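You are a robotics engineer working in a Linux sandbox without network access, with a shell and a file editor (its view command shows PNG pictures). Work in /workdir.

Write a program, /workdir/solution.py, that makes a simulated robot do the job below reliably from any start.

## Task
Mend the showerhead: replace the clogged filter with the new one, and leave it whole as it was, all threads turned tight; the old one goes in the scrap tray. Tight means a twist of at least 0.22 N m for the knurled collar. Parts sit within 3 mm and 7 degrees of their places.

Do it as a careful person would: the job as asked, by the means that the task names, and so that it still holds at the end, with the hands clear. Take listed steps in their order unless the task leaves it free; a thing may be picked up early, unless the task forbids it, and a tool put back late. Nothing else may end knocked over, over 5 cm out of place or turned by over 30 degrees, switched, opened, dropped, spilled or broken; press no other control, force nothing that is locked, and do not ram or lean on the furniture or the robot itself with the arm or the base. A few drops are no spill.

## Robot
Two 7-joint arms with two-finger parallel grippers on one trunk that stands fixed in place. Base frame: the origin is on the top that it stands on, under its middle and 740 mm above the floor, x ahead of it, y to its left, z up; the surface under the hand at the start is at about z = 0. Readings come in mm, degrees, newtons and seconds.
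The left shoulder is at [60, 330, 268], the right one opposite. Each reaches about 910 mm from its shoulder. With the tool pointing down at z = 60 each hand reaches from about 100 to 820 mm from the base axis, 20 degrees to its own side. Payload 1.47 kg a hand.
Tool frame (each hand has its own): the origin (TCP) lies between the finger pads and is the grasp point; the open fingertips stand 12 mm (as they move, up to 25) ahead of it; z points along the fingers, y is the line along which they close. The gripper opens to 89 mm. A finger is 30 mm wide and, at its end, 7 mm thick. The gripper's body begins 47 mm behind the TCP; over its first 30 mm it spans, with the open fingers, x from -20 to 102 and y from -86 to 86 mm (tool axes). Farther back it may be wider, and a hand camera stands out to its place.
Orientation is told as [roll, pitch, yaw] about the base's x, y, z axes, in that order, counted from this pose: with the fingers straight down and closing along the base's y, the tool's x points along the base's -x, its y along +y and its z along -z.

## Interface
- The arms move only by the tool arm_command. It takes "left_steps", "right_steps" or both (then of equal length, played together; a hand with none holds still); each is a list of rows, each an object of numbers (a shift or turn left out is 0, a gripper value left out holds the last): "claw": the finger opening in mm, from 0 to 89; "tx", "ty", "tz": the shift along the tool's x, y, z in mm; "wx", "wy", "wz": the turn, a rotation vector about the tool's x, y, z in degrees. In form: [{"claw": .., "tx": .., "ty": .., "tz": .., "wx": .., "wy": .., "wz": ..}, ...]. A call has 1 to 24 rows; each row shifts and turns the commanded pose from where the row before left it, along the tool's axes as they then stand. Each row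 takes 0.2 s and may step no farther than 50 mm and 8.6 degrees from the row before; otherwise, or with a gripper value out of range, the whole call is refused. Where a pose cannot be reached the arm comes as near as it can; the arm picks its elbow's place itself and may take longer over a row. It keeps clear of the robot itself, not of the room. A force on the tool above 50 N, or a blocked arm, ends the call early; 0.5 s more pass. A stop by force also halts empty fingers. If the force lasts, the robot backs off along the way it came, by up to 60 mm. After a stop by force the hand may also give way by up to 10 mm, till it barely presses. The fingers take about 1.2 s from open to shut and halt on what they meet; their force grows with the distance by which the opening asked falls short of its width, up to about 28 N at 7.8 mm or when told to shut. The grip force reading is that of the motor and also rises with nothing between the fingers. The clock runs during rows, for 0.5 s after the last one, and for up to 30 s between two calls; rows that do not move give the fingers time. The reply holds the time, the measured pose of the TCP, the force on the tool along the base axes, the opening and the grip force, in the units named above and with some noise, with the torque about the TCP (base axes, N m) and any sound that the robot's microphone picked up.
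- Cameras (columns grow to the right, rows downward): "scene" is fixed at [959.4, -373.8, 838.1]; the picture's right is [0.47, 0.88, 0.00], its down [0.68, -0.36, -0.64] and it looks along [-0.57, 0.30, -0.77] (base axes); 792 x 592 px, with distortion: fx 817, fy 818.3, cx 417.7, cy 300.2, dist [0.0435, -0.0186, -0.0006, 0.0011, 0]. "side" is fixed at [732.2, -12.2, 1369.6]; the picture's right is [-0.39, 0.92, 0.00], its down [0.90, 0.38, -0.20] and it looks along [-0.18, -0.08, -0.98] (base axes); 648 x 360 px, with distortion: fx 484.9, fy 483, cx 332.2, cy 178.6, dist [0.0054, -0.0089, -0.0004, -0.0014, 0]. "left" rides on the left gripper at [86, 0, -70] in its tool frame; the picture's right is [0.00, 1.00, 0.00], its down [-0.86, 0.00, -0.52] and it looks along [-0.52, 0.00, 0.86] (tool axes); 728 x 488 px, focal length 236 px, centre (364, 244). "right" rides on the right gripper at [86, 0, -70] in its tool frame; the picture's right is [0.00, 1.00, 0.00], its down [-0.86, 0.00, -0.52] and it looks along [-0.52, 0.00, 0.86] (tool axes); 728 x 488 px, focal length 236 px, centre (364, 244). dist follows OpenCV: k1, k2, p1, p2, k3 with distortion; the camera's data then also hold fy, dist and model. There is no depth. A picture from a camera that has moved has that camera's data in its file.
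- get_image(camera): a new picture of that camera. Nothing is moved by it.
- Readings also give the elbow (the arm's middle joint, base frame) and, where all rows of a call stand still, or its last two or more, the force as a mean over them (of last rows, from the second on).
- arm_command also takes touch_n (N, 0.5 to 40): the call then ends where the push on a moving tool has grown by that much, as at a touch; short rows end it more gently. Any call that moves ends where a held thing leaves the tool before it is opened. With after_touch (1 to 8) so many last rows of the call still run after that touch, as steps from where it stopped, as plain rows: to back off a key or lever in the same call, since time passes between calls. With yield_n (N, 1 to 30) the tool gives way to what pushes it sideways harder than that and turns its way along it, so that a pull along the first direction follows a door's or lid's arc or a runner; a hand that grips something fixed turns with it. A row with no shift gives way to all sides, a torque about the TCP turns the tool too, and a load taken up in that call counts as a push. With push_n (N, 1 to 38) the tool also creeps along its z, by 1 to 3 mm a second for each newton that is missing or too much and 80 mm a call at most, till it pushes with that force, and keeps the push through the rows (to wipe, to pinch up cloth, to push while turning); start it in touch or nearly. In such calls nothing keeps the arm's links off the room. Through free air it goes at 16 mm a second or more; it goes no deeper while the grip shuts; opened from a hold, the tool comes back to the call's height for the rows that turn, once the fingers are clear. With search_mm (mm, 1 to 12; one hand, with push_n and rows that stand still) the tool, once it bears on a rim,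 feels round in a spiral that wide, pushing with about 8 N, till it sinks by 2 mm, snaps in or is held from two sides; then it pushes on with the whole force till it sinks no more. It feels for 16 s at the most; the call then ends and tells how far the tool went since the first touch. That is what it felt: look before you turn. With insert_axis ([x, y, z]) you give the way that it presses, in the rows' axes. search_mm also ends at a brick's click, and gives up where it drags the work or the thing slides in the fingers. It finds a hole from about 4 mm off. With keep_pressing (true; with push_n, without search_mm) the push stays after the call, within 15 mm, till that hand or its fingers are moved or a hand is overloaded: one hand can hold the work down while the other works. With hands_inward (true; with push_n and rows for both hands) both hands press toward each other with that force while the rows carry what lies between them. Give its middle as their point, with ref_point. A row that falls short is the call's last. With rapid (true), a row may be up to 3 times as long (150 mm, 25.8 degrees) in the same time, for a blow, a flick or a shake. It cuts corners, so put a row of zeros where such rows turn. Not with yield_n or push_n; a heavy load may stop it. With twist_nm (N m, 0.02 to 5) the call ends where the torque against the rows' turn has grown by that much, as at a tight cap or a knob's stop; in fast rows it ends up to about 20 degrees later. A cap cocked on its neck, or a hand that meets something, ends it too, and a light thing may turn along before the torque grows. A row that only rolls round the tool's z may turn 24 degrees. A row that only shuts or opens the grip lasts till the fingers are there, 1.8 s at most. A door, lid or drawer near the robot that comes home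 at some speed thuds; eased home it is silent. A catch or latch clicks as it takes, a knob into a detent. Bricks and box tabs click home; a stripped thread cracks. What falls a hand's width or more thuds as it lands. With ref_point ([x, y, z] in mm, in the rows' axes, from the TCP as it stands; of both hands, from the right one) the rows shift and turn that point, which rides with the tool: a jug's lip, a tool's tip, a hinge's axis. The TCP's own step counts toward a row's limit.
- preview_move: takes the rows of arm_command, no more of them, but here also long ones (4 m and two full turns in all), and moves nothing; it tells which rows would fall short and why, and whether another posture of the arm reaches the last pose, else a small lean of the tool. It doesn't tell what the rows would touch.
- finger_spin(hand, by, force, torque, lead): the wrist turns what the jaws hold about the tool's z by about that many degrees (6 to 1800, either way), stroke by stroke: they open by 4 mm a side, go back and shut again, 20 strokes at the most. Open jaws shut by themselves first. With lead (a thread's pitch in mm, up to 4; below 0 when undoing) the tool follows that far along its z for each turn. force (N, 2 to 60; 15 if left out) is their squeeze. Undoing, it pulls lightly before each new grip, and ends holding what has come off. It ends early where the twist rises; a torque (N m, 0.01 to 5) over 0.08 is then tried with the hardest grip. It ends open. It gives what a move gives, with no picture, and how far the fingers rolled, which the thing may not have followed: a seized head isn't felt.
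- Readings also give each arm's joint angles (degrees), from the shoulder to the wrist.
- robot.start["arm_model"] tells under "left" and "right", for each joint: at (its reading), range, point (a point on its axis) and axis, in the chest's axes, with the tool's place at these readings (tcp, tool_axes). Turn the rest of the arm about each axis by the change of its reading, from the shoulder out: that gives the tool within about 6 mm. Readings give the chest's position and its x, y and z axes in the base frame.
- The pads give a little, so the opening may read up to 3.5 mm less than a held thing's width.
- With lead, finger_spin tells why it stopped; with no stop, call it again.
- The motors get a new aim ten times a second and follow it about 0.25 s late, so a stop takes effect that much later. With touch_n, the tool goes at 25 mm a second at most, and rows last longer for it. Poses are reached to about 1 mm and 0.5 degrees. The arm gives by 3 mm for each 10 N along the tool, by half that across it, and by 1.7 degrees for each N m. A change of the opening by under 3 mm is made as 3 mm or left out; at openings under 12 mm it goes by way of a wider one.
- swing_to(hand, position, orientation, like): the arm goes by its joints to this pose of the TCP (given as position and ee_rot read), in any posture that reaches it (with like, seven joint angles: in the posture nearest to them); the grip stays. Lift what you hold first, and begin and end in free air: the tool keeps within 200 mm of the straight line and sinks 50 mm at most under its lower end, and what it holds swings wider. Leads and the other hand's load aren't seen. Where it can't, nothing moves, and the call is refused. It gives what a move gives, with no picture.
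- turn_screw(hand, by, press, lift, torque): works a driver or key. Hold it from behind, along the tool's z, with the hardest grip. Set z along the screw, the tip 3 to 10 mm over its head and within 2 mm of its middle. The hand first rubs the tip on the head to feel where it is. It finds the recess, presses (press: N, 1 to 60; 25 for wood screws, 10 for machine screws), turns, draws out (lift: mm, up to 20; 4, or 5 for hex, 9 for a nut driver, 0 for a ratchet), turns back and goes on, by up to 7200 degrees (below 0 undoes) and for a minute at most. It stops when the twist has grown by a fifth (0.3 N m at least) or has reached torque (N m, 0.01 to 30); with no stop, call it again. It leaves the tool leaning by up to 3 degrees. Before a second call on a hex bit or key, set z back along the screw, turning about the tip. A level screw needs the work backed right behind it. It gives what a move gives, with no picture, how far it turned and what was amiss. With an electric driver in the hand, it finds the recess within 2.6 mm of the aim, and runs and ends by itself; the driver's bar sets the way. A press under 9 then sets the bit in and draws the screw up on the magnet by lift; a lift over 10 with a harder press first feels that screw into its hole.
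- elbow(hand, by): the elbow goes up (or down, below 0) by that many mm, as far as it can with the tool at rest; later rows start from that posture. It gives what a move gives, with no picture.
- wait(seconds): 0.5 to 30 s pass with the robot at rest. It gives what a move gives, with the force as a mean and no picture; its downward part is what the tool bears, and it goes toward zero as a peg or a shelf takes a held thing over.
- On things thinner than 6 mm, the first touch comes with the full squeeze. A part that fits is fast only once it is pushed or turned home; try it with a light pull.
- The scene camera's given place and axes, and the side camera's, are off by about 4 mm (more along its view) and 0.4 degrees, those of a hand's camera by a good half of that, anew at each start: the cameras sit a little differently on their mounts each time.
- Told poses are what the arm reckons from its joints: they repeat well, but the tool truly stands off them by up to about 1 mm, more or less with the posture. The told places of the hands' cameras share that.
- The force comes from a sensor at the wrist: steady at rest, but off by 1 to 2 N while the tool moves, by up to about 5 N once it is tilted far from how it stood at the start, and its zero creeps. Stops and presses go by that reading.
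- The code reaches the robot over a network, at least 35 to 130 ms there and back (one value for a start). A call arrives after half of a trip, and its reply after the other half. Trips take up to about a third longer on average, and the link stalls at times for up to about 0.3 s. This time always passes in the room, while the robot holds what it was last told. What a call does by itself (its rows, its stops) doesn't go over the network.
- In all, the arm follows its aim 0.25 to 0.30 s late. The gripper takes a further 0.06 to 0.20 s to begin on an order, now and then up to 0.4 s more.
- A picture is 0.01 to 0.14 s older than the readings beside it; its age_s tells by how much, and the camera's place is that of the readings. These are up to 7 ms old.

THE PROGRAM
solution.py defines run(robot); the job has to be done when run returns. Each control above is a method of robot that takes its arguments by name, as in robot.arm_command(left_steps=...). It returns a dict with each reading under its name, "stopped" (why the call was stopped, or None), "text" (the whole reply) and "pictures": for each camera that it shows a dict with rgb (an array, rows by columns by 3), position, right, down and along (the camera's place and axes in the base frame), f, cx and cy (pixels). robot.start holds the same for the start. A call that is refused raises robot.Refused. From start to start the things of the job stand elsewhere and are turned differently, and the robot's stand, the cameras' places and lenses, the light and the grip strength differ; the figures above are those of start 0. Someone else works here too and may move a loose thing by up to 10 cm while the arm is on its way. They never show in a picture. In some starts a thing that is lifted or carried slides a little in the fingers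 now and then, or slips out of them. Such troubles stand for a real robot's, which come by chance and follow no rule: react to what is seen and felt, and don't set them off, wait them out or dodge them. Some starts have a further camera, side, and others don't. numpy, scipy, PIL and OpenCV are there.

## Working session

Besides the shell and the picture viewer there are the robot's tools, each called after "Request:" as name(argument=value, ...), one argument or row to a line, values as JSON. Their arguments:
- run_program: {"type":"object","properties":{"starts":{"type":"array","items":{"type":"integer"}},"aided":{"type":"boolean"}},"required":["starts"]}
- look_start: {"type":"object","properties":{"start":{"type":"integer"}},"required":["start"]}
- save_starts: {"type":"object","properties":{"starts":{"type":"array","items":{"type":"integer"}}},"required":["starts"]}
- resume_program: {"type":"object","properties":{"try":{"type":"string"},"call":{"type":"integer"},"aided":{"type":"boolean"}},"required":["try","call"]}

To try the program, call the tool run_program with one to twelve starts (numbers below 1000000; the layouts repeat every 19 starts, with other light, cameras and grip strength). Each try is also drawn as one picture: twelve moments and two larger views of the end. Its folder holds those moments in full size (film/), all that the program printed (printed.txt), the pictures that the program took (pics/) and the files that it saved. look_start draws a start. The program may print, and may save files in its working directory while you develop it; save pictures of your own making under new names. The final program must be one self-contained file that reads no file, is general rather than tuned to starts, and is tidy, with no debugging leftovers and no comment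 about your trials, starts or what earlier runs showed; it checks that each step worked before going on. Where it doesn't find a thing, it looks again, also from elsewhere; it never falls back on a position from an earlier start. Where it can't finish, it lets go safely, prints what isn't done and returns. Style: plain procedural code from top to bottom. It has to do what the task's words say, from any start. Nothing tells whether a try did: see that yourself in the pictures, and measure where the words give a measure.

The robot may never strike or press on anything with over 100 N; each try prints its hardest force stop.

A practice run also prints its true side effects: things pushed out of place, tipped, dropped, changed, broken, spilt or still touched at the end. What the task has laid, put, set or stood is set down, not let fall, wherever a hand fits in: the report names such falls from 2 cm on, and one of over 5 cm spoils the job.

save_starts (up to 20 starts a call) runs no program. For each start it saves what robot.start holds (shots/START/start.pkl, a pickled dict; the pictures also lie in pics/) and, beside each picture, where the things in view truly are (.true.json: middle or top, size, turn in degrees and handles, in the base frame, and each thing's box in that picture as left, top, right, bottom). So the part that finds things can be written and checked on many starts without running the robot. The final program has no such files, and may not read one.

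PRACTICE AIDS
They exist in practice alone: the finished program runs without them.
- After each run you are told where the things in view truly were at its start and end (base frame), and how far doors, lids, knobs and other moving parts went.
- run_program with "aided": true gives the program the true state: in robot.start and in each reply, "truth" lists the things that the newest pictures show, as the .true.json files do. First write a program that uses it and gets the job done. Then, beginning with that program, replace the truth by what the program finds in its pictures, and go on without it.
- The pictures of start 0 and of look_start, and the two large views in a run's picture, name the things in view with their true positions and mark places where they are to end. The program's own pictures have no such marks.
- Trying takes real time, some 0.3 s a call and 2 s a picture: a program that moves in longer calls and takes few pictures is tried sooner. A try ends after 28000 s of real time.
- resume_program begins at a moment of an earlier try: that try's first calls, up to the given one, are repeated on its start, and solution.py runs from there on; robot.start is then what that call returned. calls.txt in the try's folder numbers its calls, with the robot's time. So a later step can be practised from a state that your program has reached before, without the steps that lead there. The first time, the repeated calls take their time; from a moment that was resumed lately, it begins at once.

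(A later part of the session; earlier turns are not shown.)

```bash
cd /workdir; for s in 11 12; do echo "######## $s"; sed -n '/put_together/,$p' runs/026_start$s/printed.txt | cut -c1-215 | sed 's/ off \[.*\] j / j /; s/ goal .* w / w /' | head -120; done
```

```text
######## 11
== [c147 p26 t288] put_together [] cpu 47
      preview: left hand would fall short: row 15, 16, 17, 18 (row 15: the arm would meet the other arm; short by 9.0 mm and 1.0 degrees; no clear posture reaches the last pose from here; it does with the tool turne
   make_way right [460.0, -181.0, 340.0, -0.0, 0.0, -217.0] j [-0.0, -11.0, 18.0, 110.0, 4.0, 81.0, 55.0] elb [52.9, -313.1, 564.8]
   travel [c153 p26 t297] left [316.0, 66.0, 108.0, 0.0, -28.0, 135.0] j [25.0, 14.0, 22.0, 120.0, -4.0, 75.0, 5.0] elb 24
   sight [c155 p27 t298] new filter left [0.1, 0.28] table [336.6, 92.0, 30.2] [0.07, 0.38, -0.92] TRUE [305.0, 122.0, 30.0] tilt 0 yaw -41.0
Trouble: the new filter lies otherwise than was thought.
   travel [c158 p27 t310] left [336.0, 89.0, 108.0, 0.0, -28.0, 79.0] j [27.0, 6.0, 26.0, 132.0, -25.0, 65.0, -32.0] elb 13
   sight [c160 p28 t311] new filter left [0.21, 0.33] table [312.5, 115.3, 27.3] [-0.27, -0.3, -0.91] TRUE [305.0, 122.0, 30.0] tilt 0 yaw -41.0
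Trouble: the new filter lies otherwise than was thought.
   travel [c163 p28 t324] left [315.0, 118.0, 105.0, 0.0, -28.0, -132.0] j [13.0, -8.0, 12.0, 149.0, 36.0, 54.0, 48.0] elb 9
   sight [c165 p29 t326] new filter left [0.65, 0.65] table [303.7, 119.7, 30.0] [-0.0, 0.0, 1.0] TRUE [305.0, 122.0, 30.0] tilt 0 yaw -41.0
Trouble: the new filter lies otherwise than was thought.
   travel [c168 p29 t335] left [306.0, 118.0, 107.0, 0.0, -28.0, 150.0] j [20.0, 6.0, 18.0, 131.0, 2.0, 72.0, 8.0] elb 9
   sight [c170 p30 t336] new filter left [0.7, 0.7] table [303.7, 122.8, 30.0] [-0.01, 0.0, 1.0] TRUE [305.0, 122.0, 30.0] tilt 0 yaw -41.0
      move [c172 p30 t342] False [306.4, 121.1, 67.2, 0.3, -28.1, 149.9] w 53.5 
   sight [c174 p31 t343] new filter left [0.63] table [302.8, 122.9, 30.0] [-0.01, -0.0, 1.0] TRUE [305.0, 122.0, 30.0] tilt 0 yaw -41.0
Trouble: the left hand finds no way to [287.  91.  99.   0.  66. 150.].
   travel [c178 p31 t353] left [188.0, 20.0, 195.0, 0.0, -28.0, 150.0] j [29.0, -4.0, 29.0, 126.0, 15.0, 83.0, 22.0] elb 10
   grip  [c180 p32 t354] new filter [0.65, 0.63] in hand [13.9, 0.0, 35.0] -28.2 change [-0.2, 0.0, 0.1] -> [184.5, 22.2, 158.4] TRUE [187.0, 21.0, 158.0] tilt 0 yaw -41.0
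      move [c182 p32 t361] True [227.2, -1.9, 145.4, 0.1, -28.5, 149.9] w 33.5 [223.2, 0.3, 108.0]
   travel [c185 p32 t365] left [188.0, 20.0, 195.0, 0.0, -28.0, 150.0] j [29.0, -4.0, 29.0, 126.0, 15.0, 84.0, 22.0] elb 10
   grip  [c187 p33 t366] new filter [0.64, 0.62] in hand [13.8, 0.0, 35.2] -28.2 change [-0.1, -0.0, 0.1] -> [184.8, 22.7, 158.7] TRUE [188.0, 22.0, 158.0] tilt 0 yaw -41.0
      move [c189 p33 t372] True [227.6, -1.9, 146.2, 0.1, -28.3, 149.9] w 33.5 [223.7, 0.3, 108.7]
   travel [c192 p33 t376] left [188.0, 20.0, 196.0, 0.0, -28.0, 150.0] j [29.0, -4.0, 29.0, 126.0, 15.0, 84.0, 22.0] elb 9
   grip  [c194 p34 t377] new filter [0.64, 0.63] in hand [13.8, 0.0, 35.2] -28.2 change [-0.0, -0.0, -0.0] -> [184.5, 22.0, 158.0] TRUE [187.0, 21.0, 158.0] tilt 0 yaw -41.0
      move [c196 p34 t387] True [226.0, -1.2, 111.5, 0.2, -28.2, 149.9] w 33.5 [222.1, 0.9, 74.0]
   sight [c199 p35 t389] new filter left [0.67, 0.68] head [221.5, 1.2, 73.9] [0.0, -0.0, 1.0] TRUE [225.0, 0.0, 74.0] tilt 0 yaw -41.0
   travel [c203 p35 t397] left [298.0, 165.0, 101.0, 0.0, -28.0, 135.0] j [18.0, 0.0, 19.0, 138.0, -4.0, 69.0, -5.0] elb 1
   sight [c205 p36 t398] disc left [0.95] table [295.7, 168.2, 4.5] [-0.0, -0.0, 1.0] TRUE [297.0, 167.0, 5.0] tilt 0 yaw -90.0
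      move [c207 p36 t404] False [297.9, 166.0, 30.0, 0.1, -28.0, 135.1] w 54.5 
   sight [c209 p37 t405] disc left [0.88] table [295.4, 167.6, 4.5] [0.0, -0.01, 1.0] TRUE [297.0, 167.0, 5.0] tilt 0 yaw -90.0
Trouble: the left hand finds no way to [223. 113.  99.   0.  66. 195.].
   travel [c214 p37 t416] left [194.0, 30.0, 158.0, 0.0, -27.0, 135.0] j [30.0, -0.0, 31.0, 128.0, 7.0, 78.0, 13.0] elb 1
   grip  [c216 p38 t417] disc [0.85, 0.85] in hand [9.0, 0.1, 24.4] -27.4 change [-0.3, 0.1, 0.2] -> [191.7, 31.7, 132.7] TRUE [193.0, 31.0, 132.0] tilt 1 yaw -90.0
   sight [c218 p39 t419] new filter left [0.78, 0.84] head [223.6, 0.7, 73.9] [-0.0, -0.0, 1.0] TRUE [225.0, 0.0, 74.0] tilt 0 yaw -41.0
      move [c220 p39 t425] True [226.0, -1.9, 127.7, -0.1, -27.3, 135.1] w 34.8 [223.7, 0.3, 101.9]
   sight [c223 p40 t427] disc left [0.86] head [223.2, 0.7, 101.5] [0.0, -0.01, 1.0] TRUE [225.0, -1.0, 102.0] tilt 0 yaw -90.0
   make_way right [560.0, -230.0, 340.0, 0.0, -0.0, -214.0] j [-3.0, 7.0, 15.0, 91.0, -2.0, 83.0, 47.0] elb [145.0, -321.1, 552.8]
   travel [c230 p40 t436] left [250.0, -194.0, 100.0, 0.0, -28.0, 135.0] j [49.0, 51.0, 28.0, 67.0, -9.0, 92.0, 29.0] elb 50
   sight [c232 p41 t438] face left [0.8] table [247.5, -191.5, 15.3] [0.01, -0.0, 1.0] TRUE [249.0, -192.0, 15.0] tilt 0 yaw -90.0
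      move [c234 p41 t443] False [249.5, -193.5, 38.9, -0.1, -28.2, 135.1] w 62.8 
   sight [c236 p42 t444] face left [0.51] table [247.3, -191.8, 15.2] [0.01, -0.01, 1.0] TRUE [249.0, -192.0, 15.0] tilt 0 yaw -90.0
Trouble: the left hand finds no way to [322.  34. 153.   0.  66. 155.].
   travel [c240 p42 t454] left [206.0, 38.0, 167.0, 0.0, -28.0, 115.0] j [31.0, -0.0, 32.0, 127.0, -0.0, 81.0, -1.0] elb 1
   grip  [c242 p43 t456] face [0.62, 0.62] in hand [8.7, 0.1, 22.5] -27.6 change [-0.1, 0.1, 0.1] -> [204.7, 40.5, 143.1] TRUE [205.0, 39.0, 143.0] tilt 1 yaw -110.0
   sight [c244 p44 t458] disc left [0.94] head [224.8, 0.2, 101.4] [-0.0, 0.0, 1.0] TRUE [225.0, -1.0, 102.0] tilt 0 yaw -90.0
      move [c246 p44 t465] True [224.8, -2.0, 120.2, -0.3, -27.8, 115.3] w 43.5 [223.7, 0.6, 96.2]
   sight [c249 p45 t468] face left [0.52, 0.97] head [214.1, -9.7, 136.6] [0.01, -0.04, 1.0] TRUE [224.0, -1.0, 96.0] tilt 0 yaw -110.0
   travel [c254 p45 t477] left [214.0, -10.0, 197.0, 0.0, 0.0, 220.0] j [36.0, -19.0, 28.0, 139.0, 10.0, 58.0, 97.0] elb 47
   sight [c256 p46 t478] face left [0.87] head [223.4, -2.0, 96.2] [0.01, 0.0, 1.0] TRUE [224.0, -1.0, 96.0] tilt 0 yaw -110.0
Trouble: the face lies otherwise than was thought.
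   travel [c259 p46 t486] left [318.0, -99.0, 97.0, 0.0, -28.0, 75.0] j [46.0, 34.0, 25.0, 95.0, -29.0, 80.0, -23.0] elb 49
   sight [c261 p47 t487] collar left [0.78] table [319.6, -95.4, 10.1] [-0.0, -0.01, 1.0] TRUE [319.0, -96.0, 10.0] tilt 0 yaw 29.0
      move [c263 p47 t493] False [319.0, -96.9, 28.3, 0.0, -28.0, 74.7] w 76.5 
   sight [c265 p48 t494] collar left [0.82] table [319.6, -95.0, 9.8] [0.0, 0.01, 1.0] TRUE [319.0, -96.0, 10.0] tilt 0 yaw 29.0
   travel [c270 p48 t504] left [283.0, -129.0, 105.0, 0.0, 66.0, 55.0] j [14.0, 26.0, 30.0, 126.0, 74.0, 56.0, -144.0] elb 55
Trouble: TEST DROP of collar.
   spot [c278 p52 t510] collar 0.46 ([206.0, -125.0, 28.9], [-0.92, -0.38, 0.0])
   travel [c283 p52 t529] left [206.0, -125.0, 92.0, 0.0, 0.0, -158.0] j [-66.0, -17.0, 137.0, 125.0, 17.0, 44.0, 82.0] elb 57
   sight [c285 p53 t530] collar left [0.58, 0.5] table [207.0, -127.2, 28.8] [0.96, 0.26, 0.01] TRUE [208.0, -126.0, 29.0] tilt 90 yaw -75.0
Trouble: the collar lies otherwise than was thought.
   travel [c290 p53 t546] left [217.0, -125.0, 97.0, 0.0, 55.0, 15.0] j [-112.0, -32.0, 159.0, 108.0, 57.0, 85.0, -147.0] elb 43
   sight [c292 p54 t547] collar left [0.4, 0.38] table [205.3, -122.2, 10.2] [-0.0, -0.0, 1.0] TRUE [208.0, -126.0, 29.0] tilt 90 yaw -75.0
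Trouble: the collar lies otherwise than was thought.
   travel [c295 p54 t555] left [205.0, -122.0, 92.0, 0.0, 0.0, 45.0] j [-72.0, -16.0, 143.0, 126.0, 14.0, 43.0, -73.0] elb 45
   sight [c297 p55 t556] collar left [0.68, 0.67] table [208.4, -125.9, 28.8] [0.96, 0.26, 0.0] TRUE [208.0, -126.0, 29.0] tilt 90 yaw -75.0
Trouble: the collar lies otherwise than was thought.
   travel [c302 p55 t571] left [214.0, -124.0, 97.0, 0.0, -30.0, -165.0] j [-94.0, -21.0, 151.0, 117.0, 44.0, 63.0, 46.0] elb 43
   sight [c304 p56 t572] collar left [0.64, 0.64] table [206.3, -126.8, 29.0] [0.96, 0.26, 0.0] TRUE [208.0, -126.0, 29.0] tilt 90 yaw -75.0
      move [c306 p56 t580] False [212.3, -124.9, 39.2, -0.1, -30.0, 195.5] w 76.0 
   sight [c308 p57 t581] collar left [0.68] table [206.2, -126.9, 28.9] [0.97, 0.26, -0.0] TRUE [208.0, -126.0, 29.0] tilt 90 yaw -75.0
   travel [c313 p57 t591] left [341.0, -83.0, 99.0, 0.0, 60.0, 255.0] j [-96.0, -60.0, 157.0, 63.0, -16.0, 108.0, 140.0] elb 44
   grip  [c315 p58 t592] collar [0.62, 0.69] in hand [0.4, -0.0, 15.7] 41.3 change [-0.2, -0.0, 2.9] -> [344.5, -69.6, 90.7] TRUE [344.0, -72.0, 94.0] tilt 0 yaw -89.0
Trouble: the collar has slid in the fingers.
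      preview: left hand would fall short: row 4 (row 4: the arm would meet the other arm; short by 36.0 mm and 13.0 degrees; another posture of the arm reaches the last pose)
   make_way right [-140.0, -131.0, 420.0, -0.0, -0.0, 20.0] j [61.0, -52.0, 35.0, 113.0, 29.0, 111.0, -104.0] elb [-66.0, -496.1, 480.8]
   travel [c324 p58 t620] left [304.0, -114.0, 101.0, 0.0, 41.0, 35.0] j [-12.0, 44.0, 65.0, 118.0, 2.0, 46.0, -99.0] elb 169
   grip  [c326 p59 t621] collar [0.77, 0.79] in hand [0.4, 0.3, 15.8] 41.3 change [0.0, 0.4, 0.1] -> [294.9, -120.1, 89.9] TRUE [296.0, -119.0, 92.0] tilt 19 yaw 52.0
      move [c328 p59 t627] True [305.1, -114.1, 27.5, 0.1, 41.5, 35.8] w 56.0 [296.1, -120.1, 15.9]
   sight [c331 p60 t630] collar left [0.82] table [297.2, -119.8, 10.2] [-0.01, -0.01, 1.0] TRUE [296.0, -120.0, 10.0] tilt 0 yaw 51.0
   travel [c336 p60 t639] left [297.0, -120.0, 92.0, 0.0, 0.0, -10.0] j [46.0, 19.0, 17.0, 118.0, -8.0, 44.0, -122.0] elb 25
   sight [c338 p61 t640] collar left [0.85] table [297.4, -120.5, 10.1] [0.0, 0.0, 1.0] TRUE [296.0, -120.0, 10.0] tilt 0 yaw 51.0
      move [c340 p61 t646] False [297.2, -120.4, 24.2, 0.0, 0.0, -9.8] w 76.5 
   sight [c342 p62 t647] collar left [0.82] table [296.9, -120.3, 10.0] [-0.0, 0.0, 1.0] TRUE [296.0, -120.0, 10.0] tilt 0 yaw 51.0
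   travel [c346 p62 t655] left [269.0, -8.0, 152.0, 0.0, 0.0, -10.0] j [40.0, -8.0, 18.0, 139.0, 3.0, 49.0, -134.0] elb 13
   grip  [c348 p63 t656] collar [0.7, 0.68] in hand [-0.0, 0.1, 14.7] 0.1 change [-0.5, 0.1, 0.6] -> [268.3, -7.5, 137.5] TRUE [267.0, -7.0, 138.0] tilt 0 yaw 51.0
   sight [c350 p64 t659] face left [0.79, 0.84] head [225.5, -1.1, 96.1] [0.0, 0.0, 1.0] TRUE [224.0, -1.0, 96.0] tilt 0 yaw -110.0
      move [c352 p64 t667] True [224.6, -1.3, 103.8, 0.1, -0.3, -9.7] w 58.0 [224.7, -1.2, 89.1]
   travel [c355 p64 t671] left [269.0, -8.0, 153.0, 0.0, 0.0, -10.0] j [40.0, -8.0, 18.0, 139.0, 4.0, 49.0, -134.0] elb 13
   grip  [c357 p65 t672] collar [0.71, 0.69] in hand [-0.0, 0.1, 14.7] 0.2 change [0.0, 0.0, -0.0] -> [268.5, -8.2, 138.4] TRUE [267.0, -8.0, 139.0] tilt 0 yaw 51.0
   sight [c359 p66 t675] face left [0.8] head [224.7, -0.4, 96.1] [0.0, 0.0, 1.0] TRUE [224.0, 0.0, 96.0] tilt 0 yaw -110.0
      move [c361 p66 t682] True [224.7, -0.8, 103.2, 0.0, -0.3, -9.6] w 58.0 [224.8, -0.7, 88.5]
   travel [c364 p66 t686] left [269.0, -8.0, 153.0, 0.0, 0.0, -10.0] j [40.0, -8.0, 18.0, 138.0, 3.0, 50.0, -134.0] elb 13
   grip  [c366 p67 t688] collar [0.7, 0.68] in hand [-0.2, 0.1, 14.5] 0.2 change [-0.1, -0.0, -0.1] -> [268.6, -7.8, 137.9] TRUE [267.0, -8.0, 139.0] tilt 0 yaw 51.0
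   sight [c368 p68 t690] face left [0.8] head [224.8, -0.3, 96.1] [0.0, 0.0, 1.0] TRUE [224.0, 0.0, 96.0] tilt 0 yaw -110.0
      move [c370 p68 t698] True [225.8, -0.6, 98.6, 0.2, 0.3, -9.7] w 58.0 [225.9, -0.4, 84.1]
   sight [c373 p69 t700] collar left [0.7, 0.7] head [225.2, -0.3, 84.9] [-0.01, 0.0, 1.0] TRUE [225.0, 0.0, 85.0] tilt 0 yaw 51.0
   travel [c379 p69 t713] left [224.0, -0.0, 154.0, 0.0, 0.0, 180.0] j [17.0, -20.0, 46.0, 144.0, 18.0, 51.0, 50.0] elb 72
      move [c380 p69 t716] False [224.1, -0.6, 99.2, 0.3, -0.1, 179.9] w 68.0 
      move [c410 p69 t814] True [223.2, -0.2, 92.5, 0.2, -0.1, 175.6] w 56.0 
   down True [0.49] 79 [ 2.239e+02 -2.000e-01  7.910e+01] TRUE [225.0, 0.0, 79.0] tilt 0 yaw 39.0 TRUE [224.0, 0.0, 96.0] tilt 0 yaw -110.0
The collar is tightened with 0.63 N m.
== [c419 p70 t823] get_clear [] cpu 162
   travel [c421 p70 t828] left [360.0, 130.0, 340.0, 0.0, 0.0, -136.0] j [9.0, -25.0, 19.0, 121.0, 8.0, 82.0, 70.0] elb 49
The new filter is in, the showerhead is whole and tight, and the clogged filter is in the scrap tray.
END [c421 p70 t828] cpu 162
######## 12
== [c151 p26 t283] put_together [] cpu 48
   make_way left [560.0, 180.0, 420.0, 0.0, 0.0, -183.0] j [-5.0, 14.0, 28.0, 69.0, -7.0, 98.0, 18.0] elb [180.0, 315.9, 539.9]
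   travel [c157 p26 t293] right [364.0, 349.0, 108.0, 0.0, -28.0, 115.0] j [52.0, 53.0, 14.0, 66.0, 17.0, 47.0, 114.0] elb 25
   sight [c159 p27 t294] new filter right [0.76] table [366.8, 341.9, 30.0] [-0.01, 0.01, 1.0] TRUE [367.0, 342.0, 30.0] tilt 0 yaw -140.0
      move [c161 p27 t299] False [368.6, 338.8, 67.6, 0.1, -28.0, -244.9] w 54.1 
   sight [c163 p28 t300] new filter right [0.69] table [366.6, 342.7, 30.2] [-0.0, 0.02, 1.0] TRUE [367.0, 342.0, 30.0] tilt 0 yaw -140.0
Trouble: the right hand finds no way to [  69.  228.   99.    0.   66. -245.].
   travel [c168 p28 t309] right [284.0, 230.0, 195.0, 0.0, -29.0, -245.0] j [46.0, 17.0, 18.0, 109.0, 27.0, 40.0, 109.0] elb 22
   grip  [c170 p29 t310] new filter [0.69, 0.68] in hand [13.6, 0.1, 35.0] -28.9 change [-0.0, 0.1, -0.1] -> [281.9, 234.6, 157.7] TRUE [283.0, 234.0, 157.0] tilt 1 yaw -140.0
      move [c173 p29 t321] False [302.4, 190.5, 111.9, -0.3, -29.0, -244.9] w 33.7 [300.3, 195.2, 74.7]
   sight [c176 p30 t323] new filter right [0.72, 0.73] head [299.5, 196.9, 74.0] [0.0, -0.0, 1.0] TRUE [301.0, 194.0, 74.0] tilt 0 yaw -141.0
      preview: right hand would fall short: row 21, 22, 23, 24 (row 21: the arm would meet the other arm; short by 15.0 mm and 6.0 degrees; another posture of the arm reaches the last pose)
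   make_way left [-140.0, 130.0, 420.0, -0.0, 0.0, -352.0] j [39.0, -66.0, 35.0, 111.0, 39.0, 123.0, -92.0] elb [-153.0, 463.0, 429.0]
   travel [c185 p30 t345] right [177.0, 193.0, 101.0, 0.0, -28.0, 25.0] j [47.0, 21.0, 39.0, 122.0, -60.0, 43.0, -76.0] elb 58
   sight [c187 p31 t346] disc right [0.95] table [180.4, 194.7, 4.5] [-0.01, -0.0, 1.0] TRUE [180.0, 195.0, 5.0] tilt 0 yaw -135.0
      move [c189 p31 t352] False [177.6, 194.0, 29.3, 0.1, -27.7, 24.5] w 54.4 
   sight [c191 p32 t353] disc right [0.83] table [180.9, 195.4, 4.5] [-0.01, -0.0, 1.0] TRUE [180.0, 195.0, 5.0] tilt 0 yaw -135.0
Trouble: the right hand finds no way to [203. 229. 152.   0.  66.  25.].
   travel [c195 p32 t364] right [339.0, 211.0, 158.0, 0.0, -27.0, 25.0] j [36.0, 23.0, 34.0, 109.0, -51.0, 41.0, -102.0] elb 54
   grip  [c197 p33 t365] disc [0.76, 0.76] in hand [8.2, 0.0, 24.0] -27.0 change [-0.3, 0.0, 0.2] -> [341.4, 213.0, 132.5] TRUE [341.0, 213.0, 132.0] tilt 1 yaw -136.0
   sight [c199 p34 t368] new filter right [0.77, 0.78] head [301.2, 193.9, 73.9] [0.0, -0.0, 1.0] TRUE [301.0, 194.0, 74.0] tilt 0 yaw -141.0
      move [c201 p34 t374] True [297.5, 193.1, 126.8, -0.1, -27.2, 24.5] w 35.2 [300.9, 194.6, 101.7]
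   sight [c204 p35 t376] disc right [0.79, 0.78] head [301.1, 194.8, 101.5] [-0.01, -0.0, 1.0] TRUE [300.0, 195.0, 102.0] tilt 0 yaw -136.0
   travel [c209 p35 t387] right [229.0, 291.0, 95.0, 0.0, 0.0, -145.0] j [64.0, 42.0, 15.0, 80.0, -12.0, 59.0, 46.0] elb 30
   sight [c211 p36 t388] face right [0.87] table [228.5, 290.6, 15.3] [-0.0, -0.0, 1.0] TRUE [228.0, 291.0, 15.0] tilt 0 yaw -155.0
      move [c213 p36 t394] False [228.2, 290.7, 34.8, 0.1, 0.2, -144.7] w 63.2 
   sight [c215 p37 t395] face right [0.78] table [228.5, 290.4, 15.4] [-0.01, -0.0, 1.0] TRUE [228.0, 291.0, 15.0] tilt 0 yaw -155.0
   travel [c221 p37 t409] right [-18.0, 151.0, 112.0, 0.0, 66.0, 15.0] j [53.0, 40.0, 27.0, 102.0, 40.0, 80.0, -137.0] elb 64
Trouble: TEST DROP of face.
   spot [c229 p41 t415] face 0.28 ([330.0, -105.0, 24.7], [0.71, 0.71, 0.0])
   travel [c233 p41 t427] left [-140.0, 130.0, 420.0, 0.0, 0.0, 21.0] j [115.0, -35.0, 12.0, 116.0, 7.0, 99.0, -33.0] elb 54
   make_way left [-240.0, 130.0, 420.0, 0.0, 0.0, -353.0] j [118.0, -22.0, 21.0, 105.0, 8.0, 95.0, -35.0] elb [72.9, 395.0, 558.1]
   travel [c240 p41 t440] right [110.0, 20.0, 340.0, 0.0, 0.0, 155.0] j [56.0, -26.0, 20.0, 122.0, 8.0, 83.0, 98.0] elb 52
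   spot [c244 p45 t440] face 0.71 ([31.0, 194.0, 15.2], [-0.0, -0.0, -1.0])
   travel [c247 p45 t454] left [26.0, 192.0, 100.0, 0.0, -40.0, 20.0] j [113.0, -24.0, 21.0, 165.0, -11.0, 73.0, -24.0] elb 43
   sight [c249 p46 t456] face left [0.81] table [29.3, 196.3, 15.2] [0.0, -0.0, -1.0] TRUE [29.0, 199.0, 15.0] tilt 180 yaw -110.0
      move [c251 p46 t461] False [24.7, 194.5, 39.5, -0.2, -40.0, -339.5] w 62.7 
   sight [c253 p47 t462] face left [0.73] table [30.2, 196.9, 15.1] [0.0, -0.0, -1.0] TRUE [29.0, 199.0, 15.0] tilt 180 yaw -110.0
   make_way right [360.0, -80.0, 420.0, 0.0, -0.0, -258.0] j [33.0, -14.0, 5.0, 100.0, 2.0, 94.0, 116.0] elb [38.9, -338.1, 565.0]
   travel [c261 p47 t476] left [-11.0, 146.0, 106.0, 0.0, 50.0, -360.0] j [85.0, -33.0, -27.0, 176.0, 34.0, 63.0, -139.0] elb 71
   grip  [c263 p48 t477] face [0.77, 0.79] in hand [11.7, -2.1, 22.5] 140.3 change [0.5, -2.1, -0.2] -> [-35.8, 143.6, 100.1] TRUE [-36.0, 146.0, 100.0] tilt 90 yaw -89.0
      move [c265 p48 t483] True [-11.0, 146.4, 28.7, 0.1, 50.4, -359.5] w 47.6 [-35.8, 144.2, 23.4]
   sight [c268 p49 t486] face left [0.5, 0.51] table [-33.8, 162.6, 24.7] [-1.0, 0.03, 0.01] TRUE [-36.0, 150.0, 23.0] tilt 96 yaw -96.0
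   travel [c273 p49 t499] left [-43.0, 163.0, 100.0, 0.0, -40.0, -362.0] j [112.0, -17.0, 35.0, 158.0, -15.0, 69.0, -29.0] elb 49
   sight [c275 p50 t500] face left [0.64, 0.87] table [-38.3, 147.9, 23.7] [-0.99, -0.04, -0.1] TRUE [-36.0, 150.0, 23.0] tilt 96 yaw -96.0
Trouble: the face lies otherwise than was thought.
   travel [c278 p50 t510] left [-48.0, 148.0, 100.0, 0.0, -40.0, -358.0] j [109.0, -12.0, 35.0, 154.0, -17.0, 70.0, -26.0] elb 35
   sight [c280 p51 t511] face left [0.54, 0.8] table [-40.9, 146.5, 24.5] [-1.0, -0.01, -0.08] TRUE [-36.0, 150.0, 23.0] tilt 96 yaw -96.0
      move [c282 p51 t518] False [-50.9, 146.9, 35.2, -0.3, -39.9, -359.3] w 63.2 
   sight [c284 p52 t520] face left [0.52] table [-40.7, 147.2, 24.2] [-1.0, 0.03, -0.09] TRUE [-36.0, 150.0, 23.0] tilt 96 yaw -96.0
   make_way right [-240.0, -130.0, 420.0, 0.0, -0.0, 31.0] j [103.0, -25.0, 31.0, 105.0, 13.0, 96.0, -78.0] elb [52.0, -418.0, 552.1]
   travel [c296 p52 t552] left [265.0, -142.0, 100.0, 0.0, 55.0, -539.0] j [67.0, 24.0, 20.0, 122.0, -76.0, 67.0, 140.0] elb 34
   grip  [c298 p53 t553] face [0.65, 0.89] in hand [0.4, -2.1, 16.5] 51.3 change [1.1, -2.1, 1.4] -> [278.5, -138.9, 91.4] TRUE [278.0, -141.0, 86.0] tilt 1 yaw 147.0
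      move [c300 p53 t558] True [263.9, -141.9, 30.3, 0.0, 55.4, -179.2] w 44.0 [277.7, -139.6, 21.2]
   sight [c303 p54 t561] face left [0.9] table [278.5, -139.4, 15.4] [0.0, -0.0, 1.0] TRUE [278.0, -141.0, 15.0] tilt 0 yaw 147.0
      preview: right hand would fall short: row 14, 15, 16, 17, 18, 19, 20, 21, 22, 23, 24 (row 14: the arm would meet the other arm; short by 27.0 mm and 1.0 degrees; no clear posture reaches the last pose from her
   make_way left [410.0, 180.0, 340.0, 0.0, 0.0, -187.0] j [59.0, -23.0, -29.0, 118.0, -11.0, 82.0, 26.0] elb [45.1, 402.9, 556.0]
   travel [c313 p54 t583] right [278.0, -139.0, 95.0, 0.0, 0.0, -359.0] j [50.0, -23.0, -10.0, 163.0, -6.0, 39.0, -135.0] elb 20
   sight [c315 p55 t584] face right [0.8] table [277.7, -141.4, 15.3] [0.0, 0.0, 1.0] TRUE [278.0, -141.0, 15.0] tilt 0 yaw 147.0
      move [c317 p55 t590] False [278.5, -141.1, 35.1, 0.0, -0.1, 0.8] w 62.7 
   sight [c319 p56 t591] face right [0.79] table [277.9, -141.2, 15.5] [0.01, 0.0, 1.0] TRUE [278.0, -141.0, 15.0] tilt 0 yaw 147.0
      preview: right hand would fall short: row 19, 20, 21 (row 19: the arm would meet the other arm; short by 18.0 mm and 0.0 degrees; another posture of the arm reaches the last pose)
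   make_way left [560.0, 180.0, 420.0, -0.0, -0.0, -183.0] j [47.0, 16.0, -40.0, 68.0, 10.0, 99.0, 7.0] elb [166.1, 264.9, 538.9]
   travel [c326 p56 t604] right [346.0, 195.0, 163.0, 0.0, -0.0, 1.0] j [59.0, 28.0, 3.0, 91.0, -2.0, 61.0, -118.0] elb 5
   grip  [c328 p57 t605] face [0.74, 0.78] in hand [0.9, 0.1, 19.6] -0.4 change [0.2, 0.1, -0.2] -> [345.8, 194.9, 142.7] TRUE [346.0, 195.0, 142.0] tilt 0 yaw 147.0
   sight [c330 p58 t608] disc right [0.92] head [300.1, 194.7, 101.6] [-0.0, 0.0, 1.0] TRUE [300.0, 195.0, 102.0] tilt 0 yaw -136.0
      move [c332 p58 t615] True [301.2, 194.0, 116.2, -0.1, -0.5, 0.8] w 44.0 [300.5, 194.0, 96.6]
   sight [c335 p59 t617] face right [0.75, 0.75] head [301.0, 194.1, 96.3] [-0.0, 0.0, 1.0] TRUE [301.0, 194.0, 96.0] tilt 0 yaw 147.0
   travel [c339 p59 t627] right [182.0, -69.0, 97.0, 0.0, -28.0, -125.0] j [65.0, 0.0, -2.0, 139.0, 4.0, 68.0, 5.0] elb 0
   sight [c341 p60 t628] collar right [0.84] table [181.0, -70.4, 10.3] [0.0, 0.01, 1.0] TRUE [181.0, -70.0, 10.0] tilt 0 yaw -13.0
      move [c343 p60 t634] False [182.0, -68.9, 29.2, 0.1, -28.0, -125.0] w 76.0 
   sight [c345 p61 t635] collar right [0.84] table [180.8, -70.5, 10.2] [-0.0, -0.0, 1.0] TRUE [181.0, -70.0, 10.0] tilt 0 yaw -13.0
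Trouble: the right hand finds no way to [ 146.  203.  105.    0.   66. -125.].
   travel [c350 p61 t647] right [258.0, 198.0, 157.0, 0.0, -28.0, -185.0] j [66.0, 31.0, -9.0, 88.0, 30.0, 77.0, 52.0] elb 14
   grip  [c352 p62 t648] collar [0.7, 0.7] in hand [7.2, 0.1, 17.5] -28.2 change [0.1, 0.1, -0.0] -> [256.1, 198.2, 138.0] TRUE [256.0, 198.0, 137.0] tilt 0 yaw -73.0
   sight [c354 p63 t651] face right [0.68, 0.69] head [300.2, 194.3, 96.3] [-0.0, -0.0, 1.0] TRUE [301.0, 194.0, 96.0] tilt 0 yaw 147.0
      move [c356 p63 t660] True [302.7, 194.1, 103.9, 0.0, -28.2, -185.0] w 57.1 [300.8, 194.2, 85.0]
   sight [c359 p64 t662] collar right [0.63, 0.63] head [300.9, 194.2, 85.1] [0.0, 0.0, 1.0] TRUE [301.0, 194.0, 85.0] tilt 0 yaw -74.0
   travel [c363 p64 t671] right [301.0, 194.0, 154.0, 0.0, 0.0, 310.0] j [58.0, 25.0, 9.0, 97.0, -4.0, 59.0, -62.0] elb 14
      move [c364 p64 t674] False [300.7, 194.2, 98.8, -0.3, -0.1, -50.1] w 68.3 
      move [c394 p64 t768] True [299.9, 195.7, 92.6, 0.0, 0.1, -67.4] w 55.9 
   down True [0.69] 79 [300.7 194.2  85.7] TRUE [301.0, 194.0, 79.0] tilt 0 yaw -84.0 TRUE [301.0, 194.0, 96.0] tilt 0 yaw 147.0
The collar is tightened with 0.56 N m.
== [c402 p65 t777] get_clear [] cpu 138
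   travel [c406 p65 t786] right [360.0, -30.0, 340.0, 0.0, 0.0, 105.0] j [52.0, -10.0, -6.0, 110.0, -1.0, 80.0, 120.0] elb 7
The new filter is in, the showerhead is whole and tight, and the clogged filter is in the scrap tray.
END [c406 p65 t786] cpu 139
```

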